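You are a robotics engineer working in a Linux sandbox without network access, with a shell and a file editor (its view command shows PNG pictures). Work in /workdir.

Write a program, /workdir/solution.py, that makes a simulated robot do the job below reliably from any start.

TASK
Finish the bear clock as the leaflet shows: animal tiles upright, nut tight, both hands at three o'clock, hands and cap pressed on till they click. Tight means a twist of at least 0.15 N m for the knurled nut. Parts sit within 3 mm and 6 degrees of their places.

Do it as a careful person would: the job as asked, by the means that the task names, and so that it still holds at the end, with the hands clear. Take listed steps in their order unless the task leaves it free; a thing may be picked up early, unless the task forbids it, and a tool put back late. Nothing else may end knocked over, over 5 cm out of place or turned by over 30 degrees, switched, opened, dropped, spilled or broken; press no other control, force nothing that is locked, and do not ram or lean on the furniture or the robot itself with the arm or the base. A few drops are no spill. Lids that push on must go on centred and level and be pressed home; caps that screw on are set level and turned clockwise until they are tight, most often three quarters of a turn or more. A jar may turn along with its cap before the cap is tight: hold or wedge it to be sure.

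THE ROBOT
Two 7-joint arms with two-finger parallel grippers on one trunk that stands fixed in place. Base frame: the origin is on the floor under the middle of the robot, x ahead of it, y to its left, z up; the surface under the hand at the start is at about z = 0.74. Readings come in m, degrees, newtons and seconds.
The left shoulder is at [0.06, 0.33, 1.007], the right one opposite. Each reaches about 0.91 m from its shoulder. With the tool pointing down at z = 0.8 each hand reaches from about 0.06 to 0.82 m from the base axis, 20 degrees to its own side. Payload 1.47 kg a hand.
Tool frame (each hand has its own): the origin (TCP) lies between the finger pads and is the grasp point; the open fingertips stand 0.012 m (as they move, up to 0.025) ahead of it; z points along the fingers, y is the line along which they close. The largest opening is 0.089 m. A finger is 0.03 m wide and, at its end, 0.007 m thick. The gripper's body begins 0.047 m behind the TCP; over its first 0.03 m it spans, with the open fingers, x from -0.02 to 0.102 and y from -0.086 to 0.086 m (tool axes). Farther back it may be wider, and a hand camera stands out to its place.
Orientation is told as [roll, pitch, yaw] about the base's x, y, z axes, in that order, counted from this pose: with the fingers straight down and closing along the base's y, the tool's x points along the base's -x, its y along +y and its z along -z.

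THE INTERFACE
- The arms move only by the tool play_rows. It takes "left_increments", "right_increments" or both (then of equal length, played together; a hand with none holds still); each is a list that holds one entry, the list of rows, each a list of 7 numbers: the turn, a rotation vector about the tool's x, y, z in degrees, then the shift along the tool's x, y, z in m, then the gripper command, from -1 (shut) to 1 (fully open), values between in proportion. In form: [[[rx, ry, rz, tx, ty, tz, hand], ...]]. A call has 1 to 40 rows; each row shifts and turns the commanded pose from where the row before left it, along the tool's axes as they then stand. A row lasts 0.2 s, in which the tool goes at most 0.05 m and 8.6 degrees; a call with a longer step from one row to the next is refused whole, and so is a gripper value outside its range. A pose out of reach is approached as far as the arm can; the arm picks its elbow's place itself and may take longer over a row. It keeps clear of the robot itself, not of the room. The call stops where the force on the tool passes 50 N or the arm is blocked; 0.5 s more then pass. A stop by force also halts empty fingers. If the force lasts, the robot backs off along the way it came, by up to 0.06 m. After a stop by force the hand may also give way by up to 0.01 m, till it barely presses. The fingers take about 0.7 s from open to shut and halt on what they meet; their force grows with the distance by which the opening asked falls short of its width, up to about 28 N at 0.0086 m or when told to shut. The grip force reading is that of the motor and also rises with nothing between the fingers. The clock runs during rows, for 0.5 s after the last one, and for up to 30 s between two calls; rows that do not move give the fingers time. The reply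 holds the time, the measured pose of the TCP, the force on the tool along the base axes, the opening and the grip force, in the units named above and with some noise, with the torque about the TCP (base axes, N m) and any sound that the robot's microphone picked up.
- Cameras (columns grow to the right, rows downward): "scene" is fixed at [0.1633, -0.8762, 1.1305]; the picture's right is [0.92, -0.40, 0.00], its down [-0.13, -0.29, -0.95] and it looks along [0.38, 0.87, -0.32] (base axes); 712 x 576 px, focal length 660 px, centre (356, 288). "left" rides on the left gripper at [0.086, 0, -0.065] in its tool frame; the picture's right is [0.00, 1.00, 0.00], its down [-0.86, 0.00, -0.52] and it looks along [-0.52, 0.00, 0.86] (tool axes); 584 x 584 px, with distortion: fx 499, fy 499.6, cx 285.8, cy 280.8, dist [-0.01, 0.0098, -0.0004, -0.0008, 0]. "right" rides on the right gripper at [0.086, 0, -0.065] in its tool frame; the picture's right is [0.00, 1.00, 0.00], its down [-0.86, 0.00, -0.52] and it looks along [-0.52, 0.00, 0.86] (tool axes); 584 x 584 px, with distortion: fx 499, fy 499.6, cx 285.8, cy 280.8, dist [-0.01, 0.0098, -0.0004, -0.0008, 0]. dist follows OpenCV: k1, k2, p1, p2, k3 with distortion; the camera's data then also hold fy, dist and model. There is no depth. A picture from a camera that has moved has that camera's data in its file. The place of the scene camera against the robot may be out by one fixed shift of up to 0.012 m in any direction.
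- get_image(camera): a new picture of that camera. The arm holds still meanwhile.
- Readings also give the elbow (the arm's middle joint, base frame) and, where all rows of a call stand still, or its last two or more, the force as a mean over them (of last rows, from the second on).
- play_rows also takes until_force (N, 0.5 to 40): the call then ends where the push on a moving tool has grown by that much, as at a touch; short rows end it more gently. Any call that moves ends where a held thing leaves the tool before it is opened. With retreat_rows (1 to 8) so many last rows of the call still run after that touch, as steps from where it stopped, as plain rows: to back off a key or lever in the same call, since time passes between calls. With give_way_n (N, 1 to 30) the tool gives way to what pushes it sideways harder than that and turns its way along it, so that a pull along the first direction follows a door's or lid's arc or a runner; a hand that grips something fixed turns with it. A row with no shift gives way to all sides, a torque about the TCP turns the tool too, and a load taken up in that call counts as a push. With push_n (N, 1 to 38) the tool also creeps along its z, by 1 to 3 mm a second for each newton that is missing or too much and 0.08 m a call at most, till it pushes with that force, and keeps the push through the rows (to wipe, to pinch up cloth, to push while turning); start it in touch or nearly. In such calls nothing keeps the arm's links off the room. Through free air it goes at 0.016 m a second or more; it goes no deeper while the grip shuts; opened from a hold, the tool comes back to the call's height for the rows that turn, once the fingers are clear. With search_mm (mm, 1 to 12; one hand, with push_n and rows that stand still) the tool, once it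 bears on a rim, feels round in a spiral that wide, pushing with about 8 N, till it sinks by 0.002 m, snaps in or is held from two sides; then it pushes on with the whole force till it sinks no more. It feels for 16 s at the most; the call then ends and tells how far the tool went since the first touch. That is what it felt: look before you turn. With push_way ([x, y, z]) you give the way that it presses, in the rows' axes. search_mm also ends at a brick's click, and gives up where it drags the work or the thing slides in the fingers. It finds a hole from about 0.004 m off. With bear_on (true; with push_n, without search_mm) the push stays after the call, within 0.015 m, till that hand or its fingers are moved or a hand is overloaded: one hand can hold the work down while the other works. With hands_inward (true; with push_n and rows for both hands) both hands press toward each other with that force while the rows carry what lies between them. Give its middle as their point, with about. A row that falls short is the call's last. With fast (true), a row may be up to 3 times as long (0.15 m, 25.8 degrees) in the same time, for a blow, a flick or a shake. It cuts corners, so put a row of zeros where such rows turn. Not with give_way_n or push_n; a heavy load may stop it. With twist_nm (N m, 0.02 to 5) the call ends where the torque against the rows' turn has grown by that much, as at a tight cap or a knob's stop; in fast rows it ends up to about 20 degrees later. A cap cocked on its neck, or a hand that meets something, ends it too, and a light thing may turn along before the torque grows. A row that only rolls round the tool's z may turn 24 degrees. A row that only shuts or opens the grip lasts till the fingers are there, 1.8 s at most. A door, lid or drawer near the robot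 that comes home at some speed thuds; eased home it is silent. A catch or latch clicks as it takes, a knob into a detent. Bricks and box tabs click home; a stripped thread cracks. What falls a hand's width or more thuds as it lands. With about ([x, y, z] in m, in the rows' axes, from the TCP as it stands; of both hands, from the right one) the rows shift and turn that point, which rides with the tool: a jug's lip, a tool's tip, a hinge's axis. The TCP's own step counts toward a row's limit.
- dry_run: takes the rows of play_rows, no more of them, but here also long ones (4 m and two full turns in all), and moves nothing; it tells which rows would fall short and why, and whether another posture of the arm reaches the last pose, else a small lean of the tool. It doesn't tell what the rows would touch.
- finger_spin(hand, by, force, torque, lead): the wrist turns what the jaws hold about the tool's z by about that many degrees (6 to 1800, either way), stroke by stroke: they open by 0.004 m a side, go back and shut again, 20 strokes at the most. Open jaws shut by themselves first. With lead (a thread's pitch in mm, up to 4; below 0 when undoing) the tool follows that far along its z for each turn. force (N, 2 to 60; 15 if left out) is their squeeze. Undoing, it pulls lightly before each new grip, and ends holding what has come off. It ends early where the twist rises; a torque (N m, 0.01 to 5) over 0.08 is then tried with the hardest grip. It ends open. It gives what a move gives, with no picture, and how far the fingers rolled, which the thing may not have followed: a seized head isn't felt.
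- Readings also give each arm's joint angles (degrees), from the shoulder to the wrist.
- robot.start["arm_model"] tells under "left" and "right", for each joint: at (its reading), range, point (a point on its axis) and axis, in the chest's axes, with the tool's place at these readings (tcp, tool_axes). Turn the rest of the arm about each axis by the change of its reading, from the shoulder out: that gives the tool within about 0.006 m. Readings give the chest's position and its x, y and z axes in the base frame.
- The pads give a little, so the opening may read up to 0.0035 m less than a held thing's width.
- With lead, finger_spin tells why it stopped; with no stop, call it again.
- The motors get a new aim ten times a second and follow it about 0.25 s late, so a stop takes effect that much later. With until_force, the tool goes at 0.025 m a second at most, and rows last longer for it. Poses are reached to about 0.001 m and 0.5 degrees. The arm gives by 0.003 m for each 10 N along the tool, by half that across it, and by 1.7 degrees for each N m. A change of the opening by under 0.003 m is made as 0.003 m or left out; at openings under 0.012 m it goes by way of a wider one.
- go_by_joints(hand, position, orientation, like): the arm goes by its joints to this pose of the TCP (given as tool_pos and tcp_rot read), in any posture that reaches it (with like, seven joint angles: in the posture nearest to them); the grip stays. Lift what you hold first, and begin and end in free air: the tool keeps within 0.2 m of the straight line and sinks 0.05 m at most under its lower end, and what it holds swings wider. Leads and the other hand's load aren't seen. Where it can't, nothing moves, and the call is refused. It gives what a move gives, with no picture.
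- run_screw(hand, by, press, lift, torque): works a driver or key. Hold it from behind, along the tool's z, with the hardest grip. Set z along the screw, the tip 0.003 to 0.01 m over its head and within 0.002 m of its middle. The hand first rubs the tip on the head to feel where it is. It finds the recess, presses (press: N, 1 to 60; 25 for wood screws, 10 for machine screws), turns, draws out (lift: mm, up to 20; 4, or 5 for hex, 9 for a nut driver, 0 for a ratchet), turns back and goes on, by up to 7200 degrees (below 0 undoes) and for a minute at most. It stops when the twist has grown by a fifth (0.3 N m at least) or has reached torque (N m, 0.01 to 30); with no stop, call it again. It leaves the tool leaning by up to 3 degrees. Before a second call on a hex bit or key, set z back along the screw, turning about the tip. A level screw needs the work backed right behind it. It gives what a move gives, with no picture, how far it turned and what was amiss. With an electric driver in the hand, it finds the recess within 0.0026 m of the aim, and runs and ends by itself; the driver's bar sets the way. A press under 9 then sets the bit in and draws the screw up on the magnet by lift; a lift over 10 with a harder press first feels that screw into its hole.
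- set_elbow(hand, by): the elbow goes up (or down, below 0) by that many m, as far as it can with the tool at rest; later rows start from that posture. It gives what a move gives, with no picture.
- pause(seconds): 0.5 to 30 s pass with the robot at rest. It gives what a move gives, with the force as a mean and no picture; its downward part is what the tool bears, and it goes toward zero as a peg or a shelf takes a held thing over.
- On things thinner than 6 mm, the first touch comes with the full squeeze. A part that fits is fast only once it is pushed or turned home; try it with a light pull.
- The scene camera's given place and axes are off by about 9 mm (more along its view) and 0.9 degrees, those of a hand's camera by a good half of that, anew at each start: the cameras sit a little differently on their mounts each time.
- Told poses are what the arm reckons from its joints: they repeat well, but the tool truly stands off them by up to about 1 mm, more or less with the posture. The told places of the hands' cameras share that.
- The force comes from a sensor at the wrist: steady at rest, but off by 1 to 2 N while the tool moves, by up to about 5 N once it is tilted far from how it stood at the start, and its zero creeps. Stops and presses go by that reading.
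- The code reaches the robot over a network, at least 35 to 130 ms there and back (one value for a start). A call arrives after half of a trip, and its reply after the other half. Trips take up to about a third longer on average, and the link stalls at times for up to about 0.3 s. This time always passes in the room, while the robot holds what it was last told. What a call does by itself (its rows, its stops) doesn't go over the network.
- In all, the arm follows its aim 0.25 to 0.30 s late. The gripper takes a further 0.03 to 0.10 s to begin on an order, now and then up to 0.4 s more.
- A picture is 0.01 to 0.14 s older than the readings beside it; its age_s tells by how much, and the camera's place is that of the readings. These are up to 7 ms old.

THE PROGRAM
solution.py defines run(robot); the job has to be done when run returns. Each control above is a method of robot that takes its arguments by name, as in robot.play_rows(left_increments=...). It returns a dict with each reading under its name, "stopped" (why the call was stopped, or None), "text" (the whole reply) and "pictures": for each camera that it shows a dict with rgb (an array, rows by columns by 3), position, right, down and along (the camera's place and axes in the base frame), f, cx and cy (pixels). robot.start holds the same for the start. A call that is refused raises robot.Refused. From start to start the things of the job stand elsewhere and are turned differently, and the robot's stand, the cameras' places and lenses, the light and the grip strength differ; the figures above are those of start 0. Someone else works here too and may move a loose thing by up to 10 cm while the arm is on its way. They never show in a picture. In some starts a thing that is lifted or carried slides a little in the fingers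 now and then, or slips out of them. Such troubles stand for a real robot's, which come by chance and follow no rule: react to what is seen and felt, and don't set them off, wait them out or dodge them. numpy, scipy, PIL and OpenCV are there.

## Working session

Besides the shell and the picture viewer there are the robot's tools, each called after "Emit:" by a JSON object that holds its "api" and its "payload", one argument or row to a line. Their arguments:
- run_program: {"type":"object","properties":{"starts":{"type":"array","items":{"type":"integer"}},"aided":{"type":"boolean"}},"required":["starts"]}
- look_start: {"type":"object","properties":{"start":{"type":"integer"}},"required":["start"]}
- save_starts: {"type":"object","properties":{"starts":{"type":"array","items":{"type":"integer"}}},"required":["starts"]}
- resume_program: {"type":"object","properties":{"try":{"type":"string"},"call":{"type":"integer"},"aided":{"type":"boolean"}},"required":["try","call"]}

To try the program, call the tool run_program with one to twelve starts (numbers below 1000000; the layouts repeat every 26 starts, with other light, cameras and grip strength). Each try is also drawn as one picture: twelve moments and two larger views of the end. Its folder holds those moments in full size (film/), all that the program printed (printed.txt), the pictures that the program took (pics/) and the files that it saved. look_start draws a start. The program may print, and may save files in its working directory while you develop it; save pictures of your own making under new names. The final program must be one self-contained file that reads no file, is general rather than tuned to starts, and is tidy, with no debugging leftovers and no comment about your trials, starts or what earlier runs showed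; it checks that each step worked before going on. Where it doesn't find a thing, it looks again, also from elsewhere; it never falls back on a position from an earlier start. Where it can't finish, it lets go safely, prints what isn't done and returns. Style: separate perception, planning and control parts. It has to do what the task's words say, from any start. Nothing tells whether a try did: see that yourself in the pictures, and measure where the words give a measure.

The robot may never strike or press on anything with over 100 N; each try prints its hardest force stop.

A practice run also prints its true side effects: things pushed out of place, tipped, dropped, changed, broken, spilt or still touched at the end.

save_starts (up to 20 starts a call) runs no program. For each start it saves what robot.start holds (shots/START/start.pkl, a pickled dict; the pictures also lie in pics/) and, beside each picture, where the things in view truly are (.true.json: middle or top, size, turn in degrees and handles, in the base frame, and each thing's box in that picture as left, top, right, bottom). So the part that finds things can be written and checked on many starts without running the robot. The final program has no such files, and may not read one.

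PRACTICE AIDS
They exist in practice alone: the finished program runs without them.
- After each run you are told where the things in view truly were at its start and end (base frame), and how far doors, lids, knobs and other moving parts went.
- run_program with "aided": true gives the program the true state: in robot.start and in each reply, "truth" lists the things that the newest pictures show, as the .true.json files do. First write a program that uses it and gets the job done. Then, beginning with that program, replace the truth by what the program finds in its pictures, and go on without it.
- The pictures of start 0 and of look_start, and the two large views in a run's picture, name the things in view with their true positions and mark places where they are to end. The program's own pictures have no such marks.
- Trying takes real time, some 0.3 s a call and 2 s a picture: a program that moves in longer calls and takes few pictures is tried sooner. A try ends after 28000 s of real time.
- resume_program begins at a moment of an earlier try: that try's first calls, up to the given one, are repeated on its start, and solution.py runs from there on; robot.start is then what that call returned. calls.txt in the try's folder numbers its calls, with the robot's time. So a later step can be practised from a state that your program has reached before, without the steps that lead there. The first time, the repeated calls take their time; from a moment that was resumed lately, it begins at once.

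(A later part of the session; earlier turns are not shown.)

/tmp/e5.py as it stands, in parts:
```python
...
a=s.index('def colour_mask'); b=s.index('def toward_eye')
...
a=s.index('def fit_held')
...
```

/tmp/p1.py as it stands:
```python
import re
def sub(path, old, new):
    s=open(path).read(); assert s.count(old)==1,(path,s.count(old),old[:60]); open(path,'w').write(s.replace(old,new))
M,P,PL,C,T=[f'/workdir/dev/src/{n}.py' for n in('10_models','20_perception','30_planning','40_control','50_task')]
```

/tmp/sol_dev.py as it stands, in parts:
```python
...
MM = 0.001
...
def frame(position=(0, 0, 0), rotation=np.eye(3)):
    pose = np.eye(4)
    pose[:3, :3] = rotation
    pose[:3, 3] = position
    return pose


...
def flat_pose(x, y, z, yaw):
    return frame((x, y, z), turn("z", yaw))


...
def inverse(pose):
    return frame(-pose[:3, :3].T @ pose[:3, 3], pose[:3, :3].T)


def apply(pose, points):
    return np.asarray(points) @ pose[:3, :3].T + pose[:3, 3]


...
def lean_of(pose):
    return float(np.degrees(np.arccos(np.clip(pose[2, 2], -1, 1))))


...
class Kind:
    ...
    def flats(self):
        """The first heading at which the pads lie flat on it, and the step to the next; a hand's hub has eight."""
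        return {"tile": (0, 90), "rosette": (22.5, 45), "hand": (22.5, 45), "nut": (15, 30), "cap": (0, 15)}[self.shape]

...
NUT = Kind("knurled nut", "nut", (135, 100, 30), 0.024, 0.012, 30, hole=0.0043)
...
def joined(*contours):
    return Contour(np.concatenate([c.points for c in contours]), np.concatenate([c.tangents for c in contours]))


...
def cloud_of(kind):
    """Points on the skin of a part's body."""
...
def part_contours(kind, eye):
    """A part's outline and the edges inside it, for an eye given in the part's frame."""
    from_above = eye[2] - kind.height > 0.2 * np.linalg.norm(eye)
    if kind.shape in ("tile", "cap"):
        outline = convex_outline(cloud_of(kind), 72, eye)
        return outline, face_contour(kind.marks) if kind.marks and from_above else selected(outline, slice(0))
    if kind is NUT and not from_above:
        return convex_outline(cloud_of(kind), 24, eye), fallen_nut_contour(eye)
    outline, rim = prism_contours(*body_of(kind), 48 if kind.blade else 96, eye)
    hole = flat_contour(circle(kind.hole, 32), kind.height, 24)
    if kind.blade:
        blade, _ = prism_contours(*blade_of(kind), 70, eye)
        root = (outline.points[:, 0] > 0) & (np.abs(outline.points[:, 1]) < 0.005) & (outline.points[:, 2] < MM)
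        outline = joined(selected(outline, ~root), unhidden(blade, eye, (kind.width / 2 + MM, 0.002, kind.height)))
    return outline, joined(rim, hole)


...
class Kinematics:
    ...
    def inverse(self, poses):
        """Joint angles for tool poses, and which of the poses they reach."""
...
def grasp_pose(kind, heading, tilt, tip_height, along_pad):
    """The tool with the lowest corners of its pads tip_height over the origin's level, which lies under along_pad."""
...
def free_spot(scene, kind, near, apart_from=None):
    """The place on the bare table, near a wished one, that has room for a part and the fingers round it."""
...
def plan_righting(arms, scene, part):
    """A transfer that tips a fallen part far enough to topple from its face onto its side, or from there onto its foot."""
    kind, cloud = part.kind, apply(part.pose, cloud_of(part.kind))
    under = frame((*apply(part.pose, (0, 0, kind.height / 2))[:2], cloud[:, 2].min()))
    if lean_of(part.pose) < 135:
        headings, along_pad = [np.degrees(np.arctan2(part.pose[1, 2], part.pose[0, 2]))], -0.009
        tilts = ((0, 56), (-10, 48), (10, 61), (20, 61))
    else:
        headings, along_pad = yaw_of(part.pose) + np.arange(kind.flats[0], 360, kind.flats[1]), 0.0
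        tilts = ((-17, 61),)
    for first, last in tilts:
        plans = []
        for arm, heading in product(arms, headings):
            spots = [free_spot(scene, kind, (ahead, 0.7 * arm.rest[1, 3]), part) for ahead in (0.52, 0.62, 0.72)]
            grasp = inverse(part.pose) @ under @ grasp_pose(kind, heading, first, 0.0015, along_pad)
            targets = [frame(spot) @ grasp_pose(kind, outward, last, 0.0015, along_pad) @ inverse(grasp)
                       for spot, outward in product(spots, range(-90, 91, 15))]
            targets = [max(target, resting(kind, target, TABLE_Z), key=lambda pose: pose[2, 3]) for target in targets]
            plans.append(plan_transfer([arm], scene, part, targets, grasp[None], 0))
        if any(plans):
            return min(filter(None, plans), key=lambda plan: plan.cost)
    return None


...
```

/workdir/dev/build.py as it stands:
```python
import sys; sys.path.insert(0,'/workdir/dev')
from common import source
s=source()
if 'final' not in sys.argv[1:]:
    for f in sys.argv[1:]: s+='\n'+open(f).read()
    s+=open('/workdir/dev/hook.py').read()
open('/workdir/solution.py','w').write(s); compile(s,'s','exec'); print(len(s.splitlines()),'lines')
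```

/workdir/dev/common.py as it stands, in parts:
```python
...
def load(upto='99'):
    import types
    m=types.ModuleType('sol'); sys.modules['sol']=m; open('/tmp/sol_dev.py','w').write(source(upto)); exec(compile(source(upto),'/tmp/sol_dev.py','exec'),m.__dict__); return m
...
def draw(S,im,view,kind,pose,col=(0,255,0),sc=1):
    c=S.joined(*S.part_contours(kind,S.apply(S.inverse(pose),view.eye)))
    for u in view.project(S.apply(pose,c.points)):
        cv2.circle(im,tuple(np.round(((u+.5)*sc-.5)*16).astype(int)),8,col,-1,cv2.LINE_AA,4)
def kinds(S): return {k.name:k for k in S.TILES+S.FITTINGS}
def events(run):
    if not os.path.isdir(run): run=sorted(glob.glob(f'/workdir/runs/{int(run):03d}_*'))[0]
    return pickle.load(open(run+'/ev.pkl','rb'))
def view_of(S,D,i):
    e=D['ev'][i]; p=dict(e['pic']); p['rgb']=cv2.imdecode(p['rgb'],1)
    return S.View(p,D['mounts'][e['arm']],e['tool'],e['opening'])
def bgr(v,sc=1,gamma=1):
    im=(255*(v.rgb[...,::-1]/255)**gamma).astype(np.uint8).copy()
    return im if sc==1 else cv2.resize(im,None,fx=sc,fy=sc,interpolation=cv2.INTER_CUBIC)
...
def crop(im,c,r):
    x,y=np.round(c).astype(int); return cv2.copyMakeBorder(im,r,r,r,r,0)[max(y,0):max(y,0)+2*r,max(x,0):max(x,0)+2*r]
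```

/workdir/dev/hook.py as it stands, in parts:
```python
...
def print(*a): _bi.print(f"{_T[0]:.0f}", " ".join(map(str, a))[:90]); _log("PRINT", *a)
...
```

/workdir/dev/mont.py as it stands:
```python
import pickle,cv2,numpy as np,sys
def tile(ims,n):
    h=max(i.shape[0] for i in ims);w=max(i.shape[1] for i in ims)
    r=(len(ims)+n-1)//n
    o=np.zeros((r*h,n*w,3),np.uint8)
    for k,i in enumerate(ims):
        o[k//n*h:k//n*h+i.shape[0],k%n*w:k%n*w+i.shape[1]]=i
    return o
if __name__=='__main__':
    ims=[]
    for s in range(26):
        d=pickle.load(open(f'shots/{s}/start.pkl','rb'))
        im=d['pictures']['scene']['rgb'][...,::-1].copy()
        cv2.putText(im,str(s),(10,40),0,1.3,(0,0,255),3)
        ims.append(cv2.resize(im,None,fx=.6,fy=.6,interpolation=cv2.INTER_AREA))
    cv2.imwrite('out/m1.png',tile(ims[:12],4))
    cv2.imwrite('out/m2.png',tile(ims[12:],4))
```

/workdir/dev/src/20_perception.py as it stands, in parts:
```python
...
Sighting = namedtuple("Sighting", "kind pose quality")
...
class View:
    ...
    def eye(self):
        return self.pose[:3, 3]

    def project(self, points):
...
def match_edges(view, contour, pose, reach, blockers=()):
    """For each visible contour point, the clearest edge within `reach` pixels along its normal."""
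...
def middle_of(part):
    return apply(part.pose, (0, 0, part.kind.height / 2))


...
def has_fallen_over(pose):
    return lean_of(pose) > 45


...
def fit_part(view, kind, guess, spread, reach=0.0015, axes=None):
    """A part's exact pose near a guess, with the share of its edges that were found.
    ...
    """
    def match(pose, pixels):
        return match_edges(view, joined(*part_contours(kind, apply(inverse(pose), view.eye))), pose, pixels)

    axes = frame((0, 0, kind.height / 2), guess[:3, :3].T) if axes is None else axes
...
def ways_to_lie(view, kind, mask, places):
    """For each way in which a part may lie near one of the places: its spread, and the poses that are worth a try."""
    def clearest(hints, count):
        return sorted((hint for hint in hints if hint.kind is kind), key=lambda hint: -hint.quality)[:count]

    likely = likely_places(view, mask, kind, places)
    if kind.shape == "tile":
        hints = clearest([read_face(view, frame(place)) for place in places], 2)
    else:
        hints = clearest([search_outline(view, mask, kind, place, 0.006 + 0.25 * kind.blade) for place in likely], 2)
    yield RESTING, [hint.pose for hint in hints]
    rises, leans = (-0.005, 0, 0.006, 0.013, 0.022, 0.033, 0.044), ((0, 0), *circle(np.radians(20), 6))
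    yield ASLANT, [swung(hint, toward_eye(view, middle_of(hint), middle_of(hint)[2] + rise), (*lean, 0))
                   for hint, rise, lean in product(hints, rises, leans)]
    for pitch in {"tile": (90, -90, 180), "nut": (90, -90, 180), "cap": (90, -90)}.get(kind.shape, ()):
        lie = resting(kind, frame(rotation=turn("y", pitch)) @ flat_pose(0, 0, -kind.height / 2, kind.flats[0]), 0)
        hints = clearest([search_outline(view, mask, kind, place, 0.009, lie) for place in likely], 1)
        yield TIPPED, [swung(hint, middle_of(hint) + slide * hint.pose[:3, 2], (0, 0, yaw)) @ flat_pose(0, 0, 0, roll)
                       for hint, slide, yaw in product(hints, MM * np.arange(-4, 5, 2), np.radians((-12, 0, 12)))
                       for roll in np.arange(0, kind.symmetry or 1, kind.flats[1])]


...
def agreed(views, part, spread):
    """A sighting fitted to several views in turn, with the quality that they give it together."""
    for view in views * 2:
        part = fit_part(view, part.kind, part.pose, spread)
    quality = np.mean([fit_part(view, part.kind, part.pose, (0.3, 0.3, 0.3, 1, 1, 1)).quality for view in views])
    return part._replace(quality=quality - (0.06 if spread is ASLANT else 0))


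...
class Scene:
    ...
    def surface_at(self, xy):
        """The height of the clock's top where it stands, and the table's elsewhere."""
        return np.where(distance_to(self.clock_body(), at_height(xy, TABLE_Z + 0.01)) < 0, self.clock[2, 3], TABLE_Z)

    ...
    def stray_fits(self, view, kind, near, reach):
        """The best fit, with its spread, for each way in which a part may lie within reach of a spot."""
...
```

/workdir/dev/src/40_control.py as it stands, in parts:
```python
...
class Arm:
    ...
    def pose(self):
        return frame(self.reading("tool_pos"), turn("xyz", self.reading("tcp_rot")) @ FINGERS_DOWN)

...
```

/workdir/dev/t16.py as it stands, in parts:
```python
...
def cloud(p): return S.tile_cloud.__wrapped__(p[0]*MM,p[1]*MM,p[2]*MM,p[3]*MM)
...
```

Emit:
{"api": "run_program", "payload": {
  "starts": [3,14]
}}

```text
start 3: the program ran to its end; ended at 815 s after 428 calls; force stops 0; side effects: none; picture: runs/021_start3/film.png
truly, at the start (base frame, m): cow hour tile middle [0.502, 0.13, 0.747], turned -157.0 degrees; flower tile middle [0.503, -0.276, 0.747], turned 141.0 degrees; flower tile middle [0.372, 0.091, 0.747], turned 180.0 degrees; hen hour tile middle [0.575, -0.352, 0.747], turned 163.0 degrees; flower tile middle [0.668, 0.137, 0.747], turned -8.0 degrees; piglet hour tile middle [0.644, -0.217, 0.747], turned -172.0 degrees; flower tile middle [0.564, 0.136, 0.747], turned -153.0 degrees; flower tile middle [0.621, -0.288, 0.747], turned -79.0 degrees; panda hour tile middle [0.728, 0.172, 0.747], turned 101.0 degrees; flower tile middle [0.804, -0.242, 0.747], turned -41.0 degrees; flower tile middle [0.762, 0.253, 0.747], turned -67.0 degrees; flower tile middle [0.709, -0.249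, 0.747], turned -97.0 degrees; rosette middle [0.627, 0.398, 0.744], turned -64.0 degrees; knurled nut middle [0.579, 0.269, 0.746], turned 91.0 degrees; short clock hand middle [0.437, -0.374, 0.745], turned -61.0 degrees; long clock hand middle [0.678, -0.486, 0.745], turned 156.0 degrees
truly, at the end (base frame, m): cow hour tile middle [0.634, 0.255, 0.747], turned -179.0 degrees; flower tile middle [0.503, -0.276, 0.747], turned 141.0 degrees; flower tile middle [0.372, 0.091, 0.747], turned 180.0 degrees; hen hour tile middle [0.724, -0.326, 0.754], turned -179.0 degrees; flower tile middle [0.668, 0.137, 0.747], turned -8.0 degrees; piglet hour tile middle [0.644, -0.217, 0.747], turned -172.0 degrees; flower tile middle [0.564, 0.136, 0.747], turned -153.0 degrees; flower tile middle [0.621, -0.288, 0.747], turned -79.0 degrees; panda hour tile middle [0.728, 0.172, 0.747], turned 101.0 degrees; flower tile middle [0.804, -0.242, 0.747], turned -41.0 degrees; flower tile middle [0.563, 0.251, 0.747], turned -90.0 degrees; flower tile middle [0.709, -0.249, 0.747], turned -97.0 degrees; rosette middle [0.627, 0.398, 0.744], turned -64.0 degrees; knurled nut middle [0.613, 0.202, 0.746], turned 67.0 degrees; short clock hand middle [0.437, -0.374, 0.745], turned -61.0 degrees; long clock hand middle [0.678, -0.486, 0.745], turned 156.0 degrees
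95 knurled nut lean [90]
130 knurled nut lean [0]
173 cap lean [90]
206 cap lean [0]
246 cow tile lean [90]
273 cow tile lean [0]
346 blue flower tile lean [0, 179]
387 blue flower tile lean [0, 91]
413 blue flower tile lean [0, 0]
488 knurled nut lean [179]
533 knurled nut lean [90]
573 knurled nut lean [0]
656 hen tile lean [178]
698 hen tile lean [89]
705 hen tile it no longer lies as it did
724 hen tile lean [88]
731 hen tile it no longer lies as it did
750 hen tile lean [89]
757 hen tile it no longer lies as it did
776 hen tile lean [89]
783 hen tile it no longer lies as it did
803 hen tile lean [88]
810 hen tile it no longer lies as it did
815 Not done: rosette, knurled nut, panda tile, cow tile, hen tile, piglet tile, pink flower t
sim time 814.9 calls 428

start 14: the program ran to its end; ended at 785 s after 402 calls; force stops 0; side effects: none; picture: runs/021_start14/film.png
truly, at the start (base frame, m): cow hour tile middle [0.482, 0.13, 0.747], turned -75.0 degrees; flower tile middle [0.439, -0.08, 0.747], turned -41.0 degrees; flower tile middle [0.453, 0.24, 0.747], turned -63.0 degrees; hen hour tile middle [0.484, -0.255, 0.747], turned -160.0 degrees; flower tile middle [0.568, 0.161, 0.747], turned 151.0 degrees; piglet hour tile middle [0.544, -0.231, 0.747], turned -80.0 degrees; flower tile middle [0.613, 0.25, 0.747], turned 168.0 degrees; flower tile middle [0.634, -0.276, 0.747], turned -68.0 degrees; panda hour tile middle [0.639, 0.154, 0.747], turned -161.0 degrees; flower tile middle [0.686, -0.212, 0.747], turned -22.0 degrees; flower tile middle [0.725, 0.149, 0.747], turned -88.0 degrees; flower tile middle [0.747, -0.3, 0.747], turned 179.0 degrees; rosette middle [0.628, 0.401, 0.744], turned 8.0 degrees; knurled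 nut middle [0.703, 0.283, 0.746], turned -33.0 degrees; short clock hand middle [0.489, -0.39, 0.745], turned -71.0 degrees; long clock hand middle [0.562, -0.384, 0.745], turned 127.0 degrees
truly, at the end (base frame, m): cow hour tile middle [0.693, 0.301, 0.747], turned 1.0 degrees; flower tile middle [0.439, -0.08, 0.747], turned -41.0 degrees; hen hour tile middle [0.683, -0.355, 0.747], turned 0.0 degrees; flower tile middle [0.568, 0.161, 0.747], turned 151.0 degrees; piglet hour tile middle [0.544, -0.231, 0.747], turned -80.0 degrees; flower tile middle [0.613, 0.25, 0.747], turned 168.0 degrees; flower tile middle [0.634, -0.276, 0.747], turned -68.0 degrees; panda hour tile middle [0.639, 0.154, 0.747], turned -161.0 degrees; flower tile middle [0.686, -0.21, 0.747], turned -22.0 degrees; flower tile middle [0.724, 0.162, 0.747], turned 90.0 degrees; flower tile middle [0.747, -0.3, 0.747], turned 179.0 degrees; rosette middle [0.628, 0.401, 0.744], turned 8.0 degrees; knurled nut middle [0.693, 0.243, 0.746], turned 23.0 degrees; short clock hand middle [0.489, -0.39, 0.745], turned -71.0 degrees; long clock hand middle [0.562, -0.384, 0.745], turned 127.0 degrees; centre cap middle [0.546, 0.262, 0.747], turned -13.0 degrees
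96 knurled nut lean [90]
131 knurled nut lean [0]
173 cap lean [86]
173 no righting plan
215 cow tile lean [96]
226 cow tile it no longer lies as it did
246 cow tile lean [89]
254 cow tile it no longer lies as it did
274 cow tile lean [96]
285 cow tile it no longer lies as it did
305 cow tile lean [91]
334 cow tile lean [0]
410 blue flower tile lean [0, 177]
449 blue flower tile lean [0, 91]
474 blue flower tile lean [0, 0]
546 knurled nut lean [178]
590 knurled nut lean [89]
627 knurled nut lean [0]
712 hen tile lean [179]
757 hen tile lean [89]
782 hen tile lean [0]
785 Not done: rosette, knurled nut, panda tile, cow tile, hen tile, piglet tile, pink flower t
sim time 784.7 calls 402
```

```bash
cd /workdir; grep -h "STRAY\|PRINT\|RIGHT\|TIPPED\|FLIPPED\|held" runs/021_start14/log.txt | cut -c1-220 | head -60; grep -B3 "no longer" runs/021_start14/log.txt runs/021_start3/log.txt | grep picture | cut -c1-80
```

```text
  75.2    held knurled nut [-0.32  0.71  0.31 -0.07  0.53  8.01] q0.89 0.0s
  80.7 TIPPED knurled nut [0.54 0.25 0.75] [-0.    0.96  0.28] 1.5217573373367412
  96.4    STRAY q0.81 lean 90 [544.97 262.51 752.43] q0.67 lean 89 [545.19 265.76 752.95] q0.34 lean 172 [544.39 269.07 741.67]
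  96.4 PRINT knurled nut lean [90]
  96.4 RIGHT left 0.7219203819532674
 113.1    held knurled nut [ 0.5   0.54 -0.69 -0.16 -0.36  1.52] q0.98 0.0s
 131.2    STRAY q0.85 lean 0 [719.54 224.09 745.99] q0.78 lean 1 [719.69 224.32 747.11] q0.56 lean 177 [719.37 223.8  748.38]
 131.2 PRINT knurled nut lean [0]
 154.3    held cap [ 0.04  0.85 -0.3  -0.24  0.24 -0.01] q1.00 0.0s
 159.4 TIPPED cap [0.54 0.25 0.75] [-0.    0.96  0.28] 1.4333917311066064
 173.3    STRAY q0.89 lean 86 [545.48 261.86 746.03] q0.63 lean 0 [545.1  260.61 746.49] q0.61 lean 0 [545.12 260.61 746.49]
 173.3 PRINT cap lean [86]
 173.3 PRINT no righting plan
 190.2    held cow tile [ 0.97  0.7   0.03 -0.05 -0.29  0.03] q0.58 0.2s
 195.8 TIPPED cow tile [0.67 0.3  0.75] [-0.   -0.96  0.28] 1.2716749398936669
 214.8    STRAY q0.76 lean 96 [673.32 292.91 754.68] q0.67 lean 87 [673.32 291.7  754.89] q0.31 lean 180 [673.17 284.75 748.05]
 214.8 PRINT cow tile lean [96]
 214.8 RIGHT left 0.3842881623382743
 226.5 PRINT cow tile it no longer lies as it did
 245.8    STRAY q0.74 lean 89 [673.4  291.1  754.69] q0.72 lean 89 [673.42 291.17 754.9 ] q0.27 lean 179 [671.99 299.44 746.02]
 245.8 PRINT cow tile lean [89]
 245.8 RIGHT left 0.3496674679985659
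 254.3 PRINT cow tile it no longer lies as it did
 273.8    STRAY q0.74 lean 96 [673.39 292.73 754.44] q0.66 lean 91 [673.39 292.01 754.68] q0.34 lean 180 [673.36 299.32 746.07]
 273.8 PRINT cow tile lean [96]
 273.8 RIGHT left 0.3843404817014615
 285.1 PRINT cow tile it no longer lies as it did
 304.8    STRAY q0.68 lean 91 [673.32 292.26 754.97] q0.67 lean 89 [673.17 291.4  755.02] q0.33 lean 178 [673.15 298.27 752.07]
 304.8 PRINT cow tile lean [91]
 304.8 RIGHT left 0.3840069712570738
 324.1    held cow tile [-0.04  0.5   0.12 -0.09  0.88 -0.62] q0.88 0.0s
 333.9 PRINT cow tile lean [0]
 347.5    held blue flower tile [-0.48  0.37  0.19  0.38  0.07  0.53] q0.61 0.2s
 353.3 TIPPED blue flower tile [0.5  0.19 0.75] [-0.25 -0.93  0.28] 1.7782719434047292
 370.5    STRAY q0.69 lean 91 [500.73 182.01 754.28] q0.65 lean 90 [500.01 181.3  754.51] q0.33 lean 91 [496.34 183.37 754.73]
 394.2 FLIPPED blue flower tile
 409.8    STRAY q0.92 lean 177 [712.84 164.79 747.31] q0.39 lean 87 [713.01 171.09 754.63] q0.29 lean 91 [713.68 167.47 754.53]
 409.8 PRINT blue flower tile lean [0, 177]
 409.8 RIGHT left 0.5082865237864794
 427.1    held blue flower tile [-0.52  0.26  0.04 -0.07  1.36  0.42] q0.56 0.2s
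 448.9    STRAY q0.80 lean 91 [722.24 154.64 754.36] q0.63 lean 89 [721.8  153.79 754.65] q0.27 lean 179 [722.32 147.64 750.02]
 448.9 PRINT blue flower tile lean [0, 91]
 448.9 RIGHT left 0.2039293138000697
 463.9    held blue flower tile [ 0.42  0.98  0.54 -0.06 -0.26  0.04] q0.94 0.0s
 473.7 PRINT blue flower tile lean [0, 0]
 487.9    held knurled nut [-1.07 -0.06  0.44 -0.27  0.25 -0.11] q0.90 0.0s
 493.5 TIPPED knurled nut [0.68 0.22 0.75] [-0.    0.96  0.28] 0.48375721810753586
 508.1    STRAY q0.79 lean 91 [687.93 231.42 752.13] q0.61 lean 89 [688.17 234.85 753.03] q0.31 lean 0 [687.25 234.51 746.01]
 533.0 FLIPPED knurled nut
 545.8    STRAY q0.78 lean 178 [692.85 240.73 746.63] q0.75 lean 0 [693.13 241.32 745.5 ] q0.70 lean 0 [693.06 241.14 744.95]
 545.8 PRINT knurled nut lean [178]
 545.8 RIGHT left 0.35497551666952515
 567.8    held knurled nut [-0.33  1.   -0.49 -0.31 -0.34 -3.84] q0.58 0.4s
 589.9    STRAY q0.78 lean 89 [694.12 230.53 752.03] q0.58 lean 90 [694.24 227.6  752.57] q0.31 lean 88 [695.55 227.27 752.52]
 589.9 PRINT knurled nut lean [89]
 589.9 RIGHT left 0.3395001639563583
 609.2    held knurled nut [ 0.29  0.61 -0.49 -0.38 -0.62  0.87] q0.97 0.0s
 627.2    STRAY q0.87 lean 0 [692.62 242.68 746.13] q0.80 lean 1 [692.74 242.87 747.12] q0.57 lean 178 [692.54 242.4  748.53]
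 627.2 PRINT knurled nut lean [0]
 650.9    held hen tile [-0.07 -0.39  0.34  0.06 -0.4  -0.3 ] q0.60 0.2s
runs/021_start14/log.txt- 226.5 #116 picture 38 left pose-aim [ 0.01  0.02  0.46
runs/021_start14/log.txt- 254.3 #130 picture 43 left pose-aim [-0.3   0.28 -0.42
runs/021_start14/log.txt- 285.1 #144 picture 48 left pose-aim [-0.17  0.2   0.21
runs/021_start3/log.txt- 704.6 #369 picture 107 right pose-aim [-0.34  0.26  0.4
runs/021_start3/log.txt- 731.2 #383 picture 112 right pose-aim [-0.35  0.32 -0.1
runs/021_start3/log.txt- 757.3 #397 picture 117 right pose-aim [-1.01 -0.02  0.3
runs/021_start3/log.txt- 783.4 #411 picture 122 right pose-aim [-0.21  0.5   0.0
runs/021_start3/log.txt- 810.0 #425 picture 127 right pose-aim [-0.52 -0.13 -0.4
```

```bash
cd /workdir; cat > dev/t31.py <<'EOF'
from common import *
S=load('30'); K=kinds(S); ims=[]
for run,idx in (('021_start14',(35,36,37,38)),('021_start3',(104,105,106,107))):
    D=events('runs/'+run)
    f=[f for f in D['ev'][idx[0]]['fits'] if f[0]=='part'][-1]; kind=K[f[1]]; part=S.Sighting(kind,f[2],0)
    for i in idx:
        v=view_of(S,D,i); im=bgr(v,2,.7); draw(S,im,v,kind,f[2],sc=2); ims.append(crop(im,v.project(S.middle_of(part))*2,150))
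        print([round(S.fit_part(v,kind,f[2]@S.flat_pose(0,0,0,r),S.RESTING).quality,2) for r in (0,90,180,270)])
cv2.imwrite('out/a.png',tile(ims,4))
EOF
python dev/t31.py
```

```text
[0.76, 0.76, 0.75, 0.75]
[0.59, 0.65, 0.65, 0.63]
[0.7, 0.69, 0.72, 0.7]
[0.4, 0.51, 0.36, 0.38]
[0.79, 0.82, 0.83, 0.84]
[0.74, 0.74, 0.72, 0.72]
[0.7, 0.57, 0.63, 0.53]
[0.4, 0.47, 0.65, 0.45]
```

View /workdir/out/a.png

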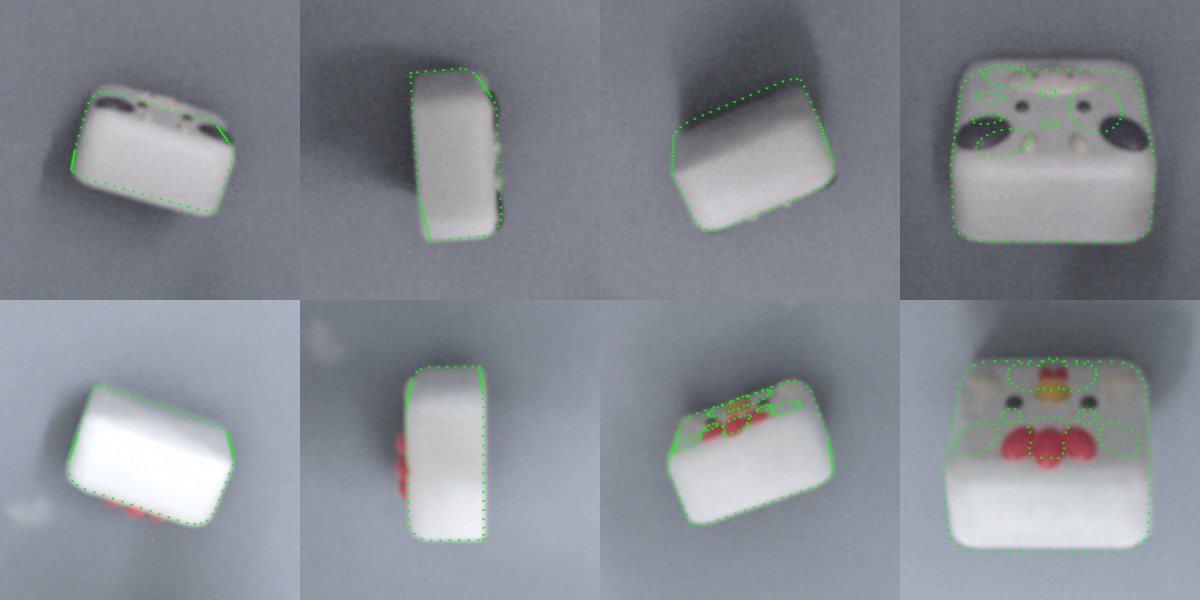

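```bash
cd /workdir; cat > /tmp/e7.py <<'EOF'
exec(open('/tmp/p1.py').read())
sub(M,'''    from_above = eye[2] - kind.height > 0.2 * np.linalg.norm(eye)
''','')
sub(M,'if kind.marks and from_above else','if kind.marks else')
sub(M,'if kind is NUT and not from_above:','if kind is NUT and eye[2] - kind.height < 0.2 * np.linalg.norm(eye):')
sub(P,'''    def match(pose, pixels):
        return match_edges(view, joined(*part_contours(kind, apply(inverse(pose), view.eye))), pose, pixels)
''','''    shown = replace(kind, marks=()) if kind.marks and has_fallen_over(guess) else kind

    def match(pose, pixels):
        return match_edges(view, joined(*part_contours(shown, apply(inverse(pose), view.eye))), pose, pixels)
''')
sub(P,'''(0, 0, yaw)) @ flat_pose(0, 0, 0, roll)
                       for hint, slide, yaw in product(hints, MM * np.arange(-4, 5, 2), np.radians((-12, 0, 12)))
                       for roll in np.arange(0, kind.symmetry or 1, kind.flats[1])]
''','''(0, 0, yaw))
                       for hint, slide, yaw in product(hints, MM * np.arange(-4, 5, 2), np.radians((-12, 0, 12)))]
''')
sub(PL,'''    kind, cloud = part.kind, apply(part.pose, cloud_of(part.kind))
    under = frame((*apply(part.pose, (0, 0, kind.height / 2))[:2], cloud[:, 2].min()))
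''','''    kind, spot = part.kind, middle_of(part)[:2]
    under = frame((*spot, max(apply(part.pose, cloud_of(kind))[:, 2].min(), scene.surface_at(spot))))
''')
sub(PL,'''frame(spot) @ grasp_pose(kind, outward, last, 0.0015, along_pad) @ inverse(grasp)
                       for spot, outward in product(spots,''','''frame(place) @ grasp_pose(kind, outward, last, 0.0015, along_pad) @ inverse(grasp)
                       for place, outward in product(places,''')
sub(PL,'''            spots = [free_spot(scene, kind, (ahead''','''            places = [free_spot(scene, kind, (ahead''')
EOF
python /tmp/e7.py
cat > dev/t32.py <<'EOF'
from common import *
S=load('30'); K=kinds(S); S._log=lambda *a:None
for run in sys.argv[1:]:
    D=events(run); lines=open(run+'/log.txt').read().splitlines()
    for n,l in enumerate(lines):
        if 'STRAY' not in l: continue
        idx=[int(x.split()[3]) for x in lines[n-9:n] if ' picture ' in x][-3:]
        f=[f for f in D['ev'][idx[-1]]['fits'] if f[0]=='part'][-1]; kind=K[f[1]]
        if kind.shape!='tile' or not 60<S.lean_of(f[2])<120: continue
        e=D['ev'][idx[0]]; views=[view_of(S,D,i) for i in idx]
        sc=S.Scene(e['clock'],e['clock'][:2,3],e['leaflet'],[],[])
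        fits=[S.agreed(views,*ft) for v in views for ft in sc.stray_fits(v,kind,S.middle_of(S.Sighting(kind,f[2],0))[:2],.015)]
        same=[x.quality for x in fits if x.pose[:3,2]@f[2][:3,2]>.9]; opp=[x.quality for x in fits if x.pose[:3,2]@f[2][:3,2]<-.9]
        print(run,idx,kind.name,np.round(same,2),np.round(opp,2))
EOF
OMP_NUM_THREADS=1 python dev/t32.py runs/021_start3 & OMP_NUM_THREADS=1 python dev/t32.py runs/021_start14; wait
```

```text
runs/021_start14 [35, 36, 37] cow tile [0.79 0.79 0.8 ] [0.71 0.72 0.72]
runs/021_start14 [40, 41, 42] cow tile [0.71 0.71 0.72] [0.81 0.81 0.81]
runs/021_start14 [45, 46, 47] cow tile [0.76 0.74 0.77] [0.74 0.74 0.75]
runs/021_start14 [50, 51, 52] cow tile [0.77 0.77 0.77] [0.73 0.72 0.73]
runs/021_start14 [59, 60, 61] blue flower tile [0.77 0.39 0.78] [0.78 0.75 0.77]
runs/021_start14 [70, 71, 72] blue flower tile [0.85 0.85 0.85] [0.69 0.68 0.69]
runs/021_start14 [102, 103, 104] hen tile [0.87 0.87 0.87] [0.78 0.77 0.77]
runs/021_start14 [113, 114, 115] hen tile [0.93 0.94 0.94] [0.68 0.68 0.69]
runs/021_start3 [41, 42, 43] cow tile [0.81 0.83 0.81] [0.72 0.73 0.73]
runs/021_start3 [50, 51, 52] blue flower tile [0.87 0.38 0.91] [0.86 0.36 0.87]
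runs/021_start3 [61, 62, 63] blue flower tile [0.87 0.87 0.88] [0.7 0.7 0.7]
runs/021_start3 [93, 94, 95] hen tile [0.86 0.86 0.86] [0.77 0.77 0.77]
runs/021_start3 [104, 105, 106] hen tile [0.88 0.88 0.87] [0.72 0.71 0.71]
runs/021_start3 [109, 110, 111] hen tile [0.85 0.85 0.85] [0.67 0.66 0.69]
runs/021_start3 [114, 115, 116] hen tile [0.87 0.87 0.87] [0.71 0.7  0.7 ]
runs/021_start3 [119, 120, 121] hen tile [0.86 0.85 0.85] [0.64 0.64 0.64]
runs/021_start3 [124, 125, 126] hen tile [0.85 0.85 0.84] [0.65 0.64 0.66]
```

```bash
cd /workdir; cat dev/t28.py; cat dev/t13.py | head -40
```

```text
from t27 import *
rng=np.random.default_rng(int(sys.argv[1])); from collections import Counter; cnt=Counter()
for n in range(int(sys.argv[2])):
    s=rng.integers(26); arms,sc=setup(s); k=rng.integers(17); st=S.LEAFLET_STEPS[k]
    for e in S.LEAFLET_STEPS[:k]:
        c=[p for p in sc.loose if p.kind is e.kind]
        if c: sc.loose=[p for p in sc.loose if p is not c[0]]
        sc.done.append(e)
    c=[p for p in sc.loose if p.kind is st.kind]
    if not c: continue
    part=c[0]; sc.loose=[p for p in sc.loose if p.kind is not st.kind]; mode=rng.choice(['move','slip'])
    for _ in range(200):
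        goal=(sc.clock@st.seat)[:2,3]
        if mode=='slip': xy=part.pose[:2,3]+(goal-part.pose[:2,3])*rng.uniform(0,1)+rng.normal(0,.01,2); yaw=rng.uniform(0,360)
        else: a=rng.uniform(0,6.3); xy=part.pose[:2,3]+rng.uniform(.03,.1)*np.array([np.cos(a),np.sin(a)]); yaw=S.yaw_of(part.pose)
        pose=S.flat_pose(*xy,float(sc.surface_at(xy)) if mode=='slip' else S.TABLE_Z,yaw)
        if S.distance_to(sc.obstacles()[1:],S.apply(pose,S.load_points(part.kind,np.eye(4)))+(0,0,.001)).min()>(0 if mode=='slip' else .003): break
    part=part._replace(pose=pose); sc.loose.append(part)
    t=time.time(); plan,final=S.plan_step(arms,sc,st)
    r='NOPLAN' if plan is None else routes(plan,sc,.055 if final and st.kind.shape!='tile' else .02) or 'ok'
    cnt[r,str(mode)]+=1
    if r not in('ok','joints '): print(s,mode,part.kind.name,xy,xy-sc.middle,'z %.2f'%pose[2,3],r,plan and (plan.arm.name,plan.target[:2,3],round(plan.cost,1)),'room %.3f'%S.distance_to(sc.obstacles(part)[1:],pose[None,:3,3]+(0,0,.012))[0],f'{time.time()-t:.1f}s',flush=True)
print(cnt)
from common import *
S=load('30')
SC=pickle.load(open('out/scenes.pkl','rb'))
class A: pass
def hd(T): 
    return round(np.degrees(np.arctan2(-T[0,1]*-1,-T[1,1]))) , round(np.degrees(np.arcsin(T[2,0])))
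for s in (range(26) if len(sys.argv)<2 else map(int,sys.argv[1:])):
    d=SC[s]; arms=[]
    for h in('left','right'):
        a=A(); a.name=h; a.chain=S.Kinematics(d['model'][h],S.frame(d['chest'][0],np.array(d['chest'][1]).T)); a.keep_out=S.rest_space(-1 if h=='left' else 1); arms.append(a)
    L=d['leaflet'] if s not in(14,17) else d['clock']@S.flat_pose(.185,.07,-.03,0)
    sc=S.Scene(d['clock'],d['clock'][:2,3],L,[S.Sighting(getattr(S,n),p,1) for n,p in d['parts']])
    out=[];t=time.time()
    for st in S.LEAFLET_STEPS:
        if not any(p.kind is st.kind for p in sc.loose): continue
        txt=st.kind.name[:4]+':'
        for k in range(3):
            plan,final=S.plan_step(arms,sc,st)
            if plan is None: txt+='FAIL%s'%[p.pose[:2,3] for p in sc.loose if p.kind is st.kind]; sc.loose.remove([p for p in sc.loose if p.kind is st.kind][0]) if 0 else 0; break
            txt+=f'{plan.arm.name[0]}{hd(plan.grasp)[1]}'+(f'({plan.cost:.1f})' if plan.cost>2.5 else '')
            sc.loose=[p for p in sc.loose if p is not plan.part]
            load_=S.apply(S.inverse(plan.grasp),S.at_height(S.circle(st.kind.radius,8),0))
            r=S.plan_route(plan.arm.chain,S.shifted(plan.part.pose@plan.grasp,z=S.HOVER),S.shifted(plan.target@plan.grasp,z=.055 if final and st.kind.shape!='tile' else .02),st.kind.width,sc.obstacles(),load_)
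            if r is None: txt+='NOROUTE'
            if final: sc.done.append(st); break
            sc.loose.append(plan.part._replace(pose=plan.target)); txt+='>'
        out.append(txt)
    print(s,f'{time.time()-t:.0f}s',' '.join(out),flush=True)
```

```bash
cd /workdir; python dev/build.py; python dev/lint.py | grep -v "unused local"
```

```text
1974 lines
unused globals ['_look']
long lines [980, 1047, 1060, 1651, 1906, 1907, 1908, 1922, 1933, 1937, 1942, 1943, 1947, 1961]
```

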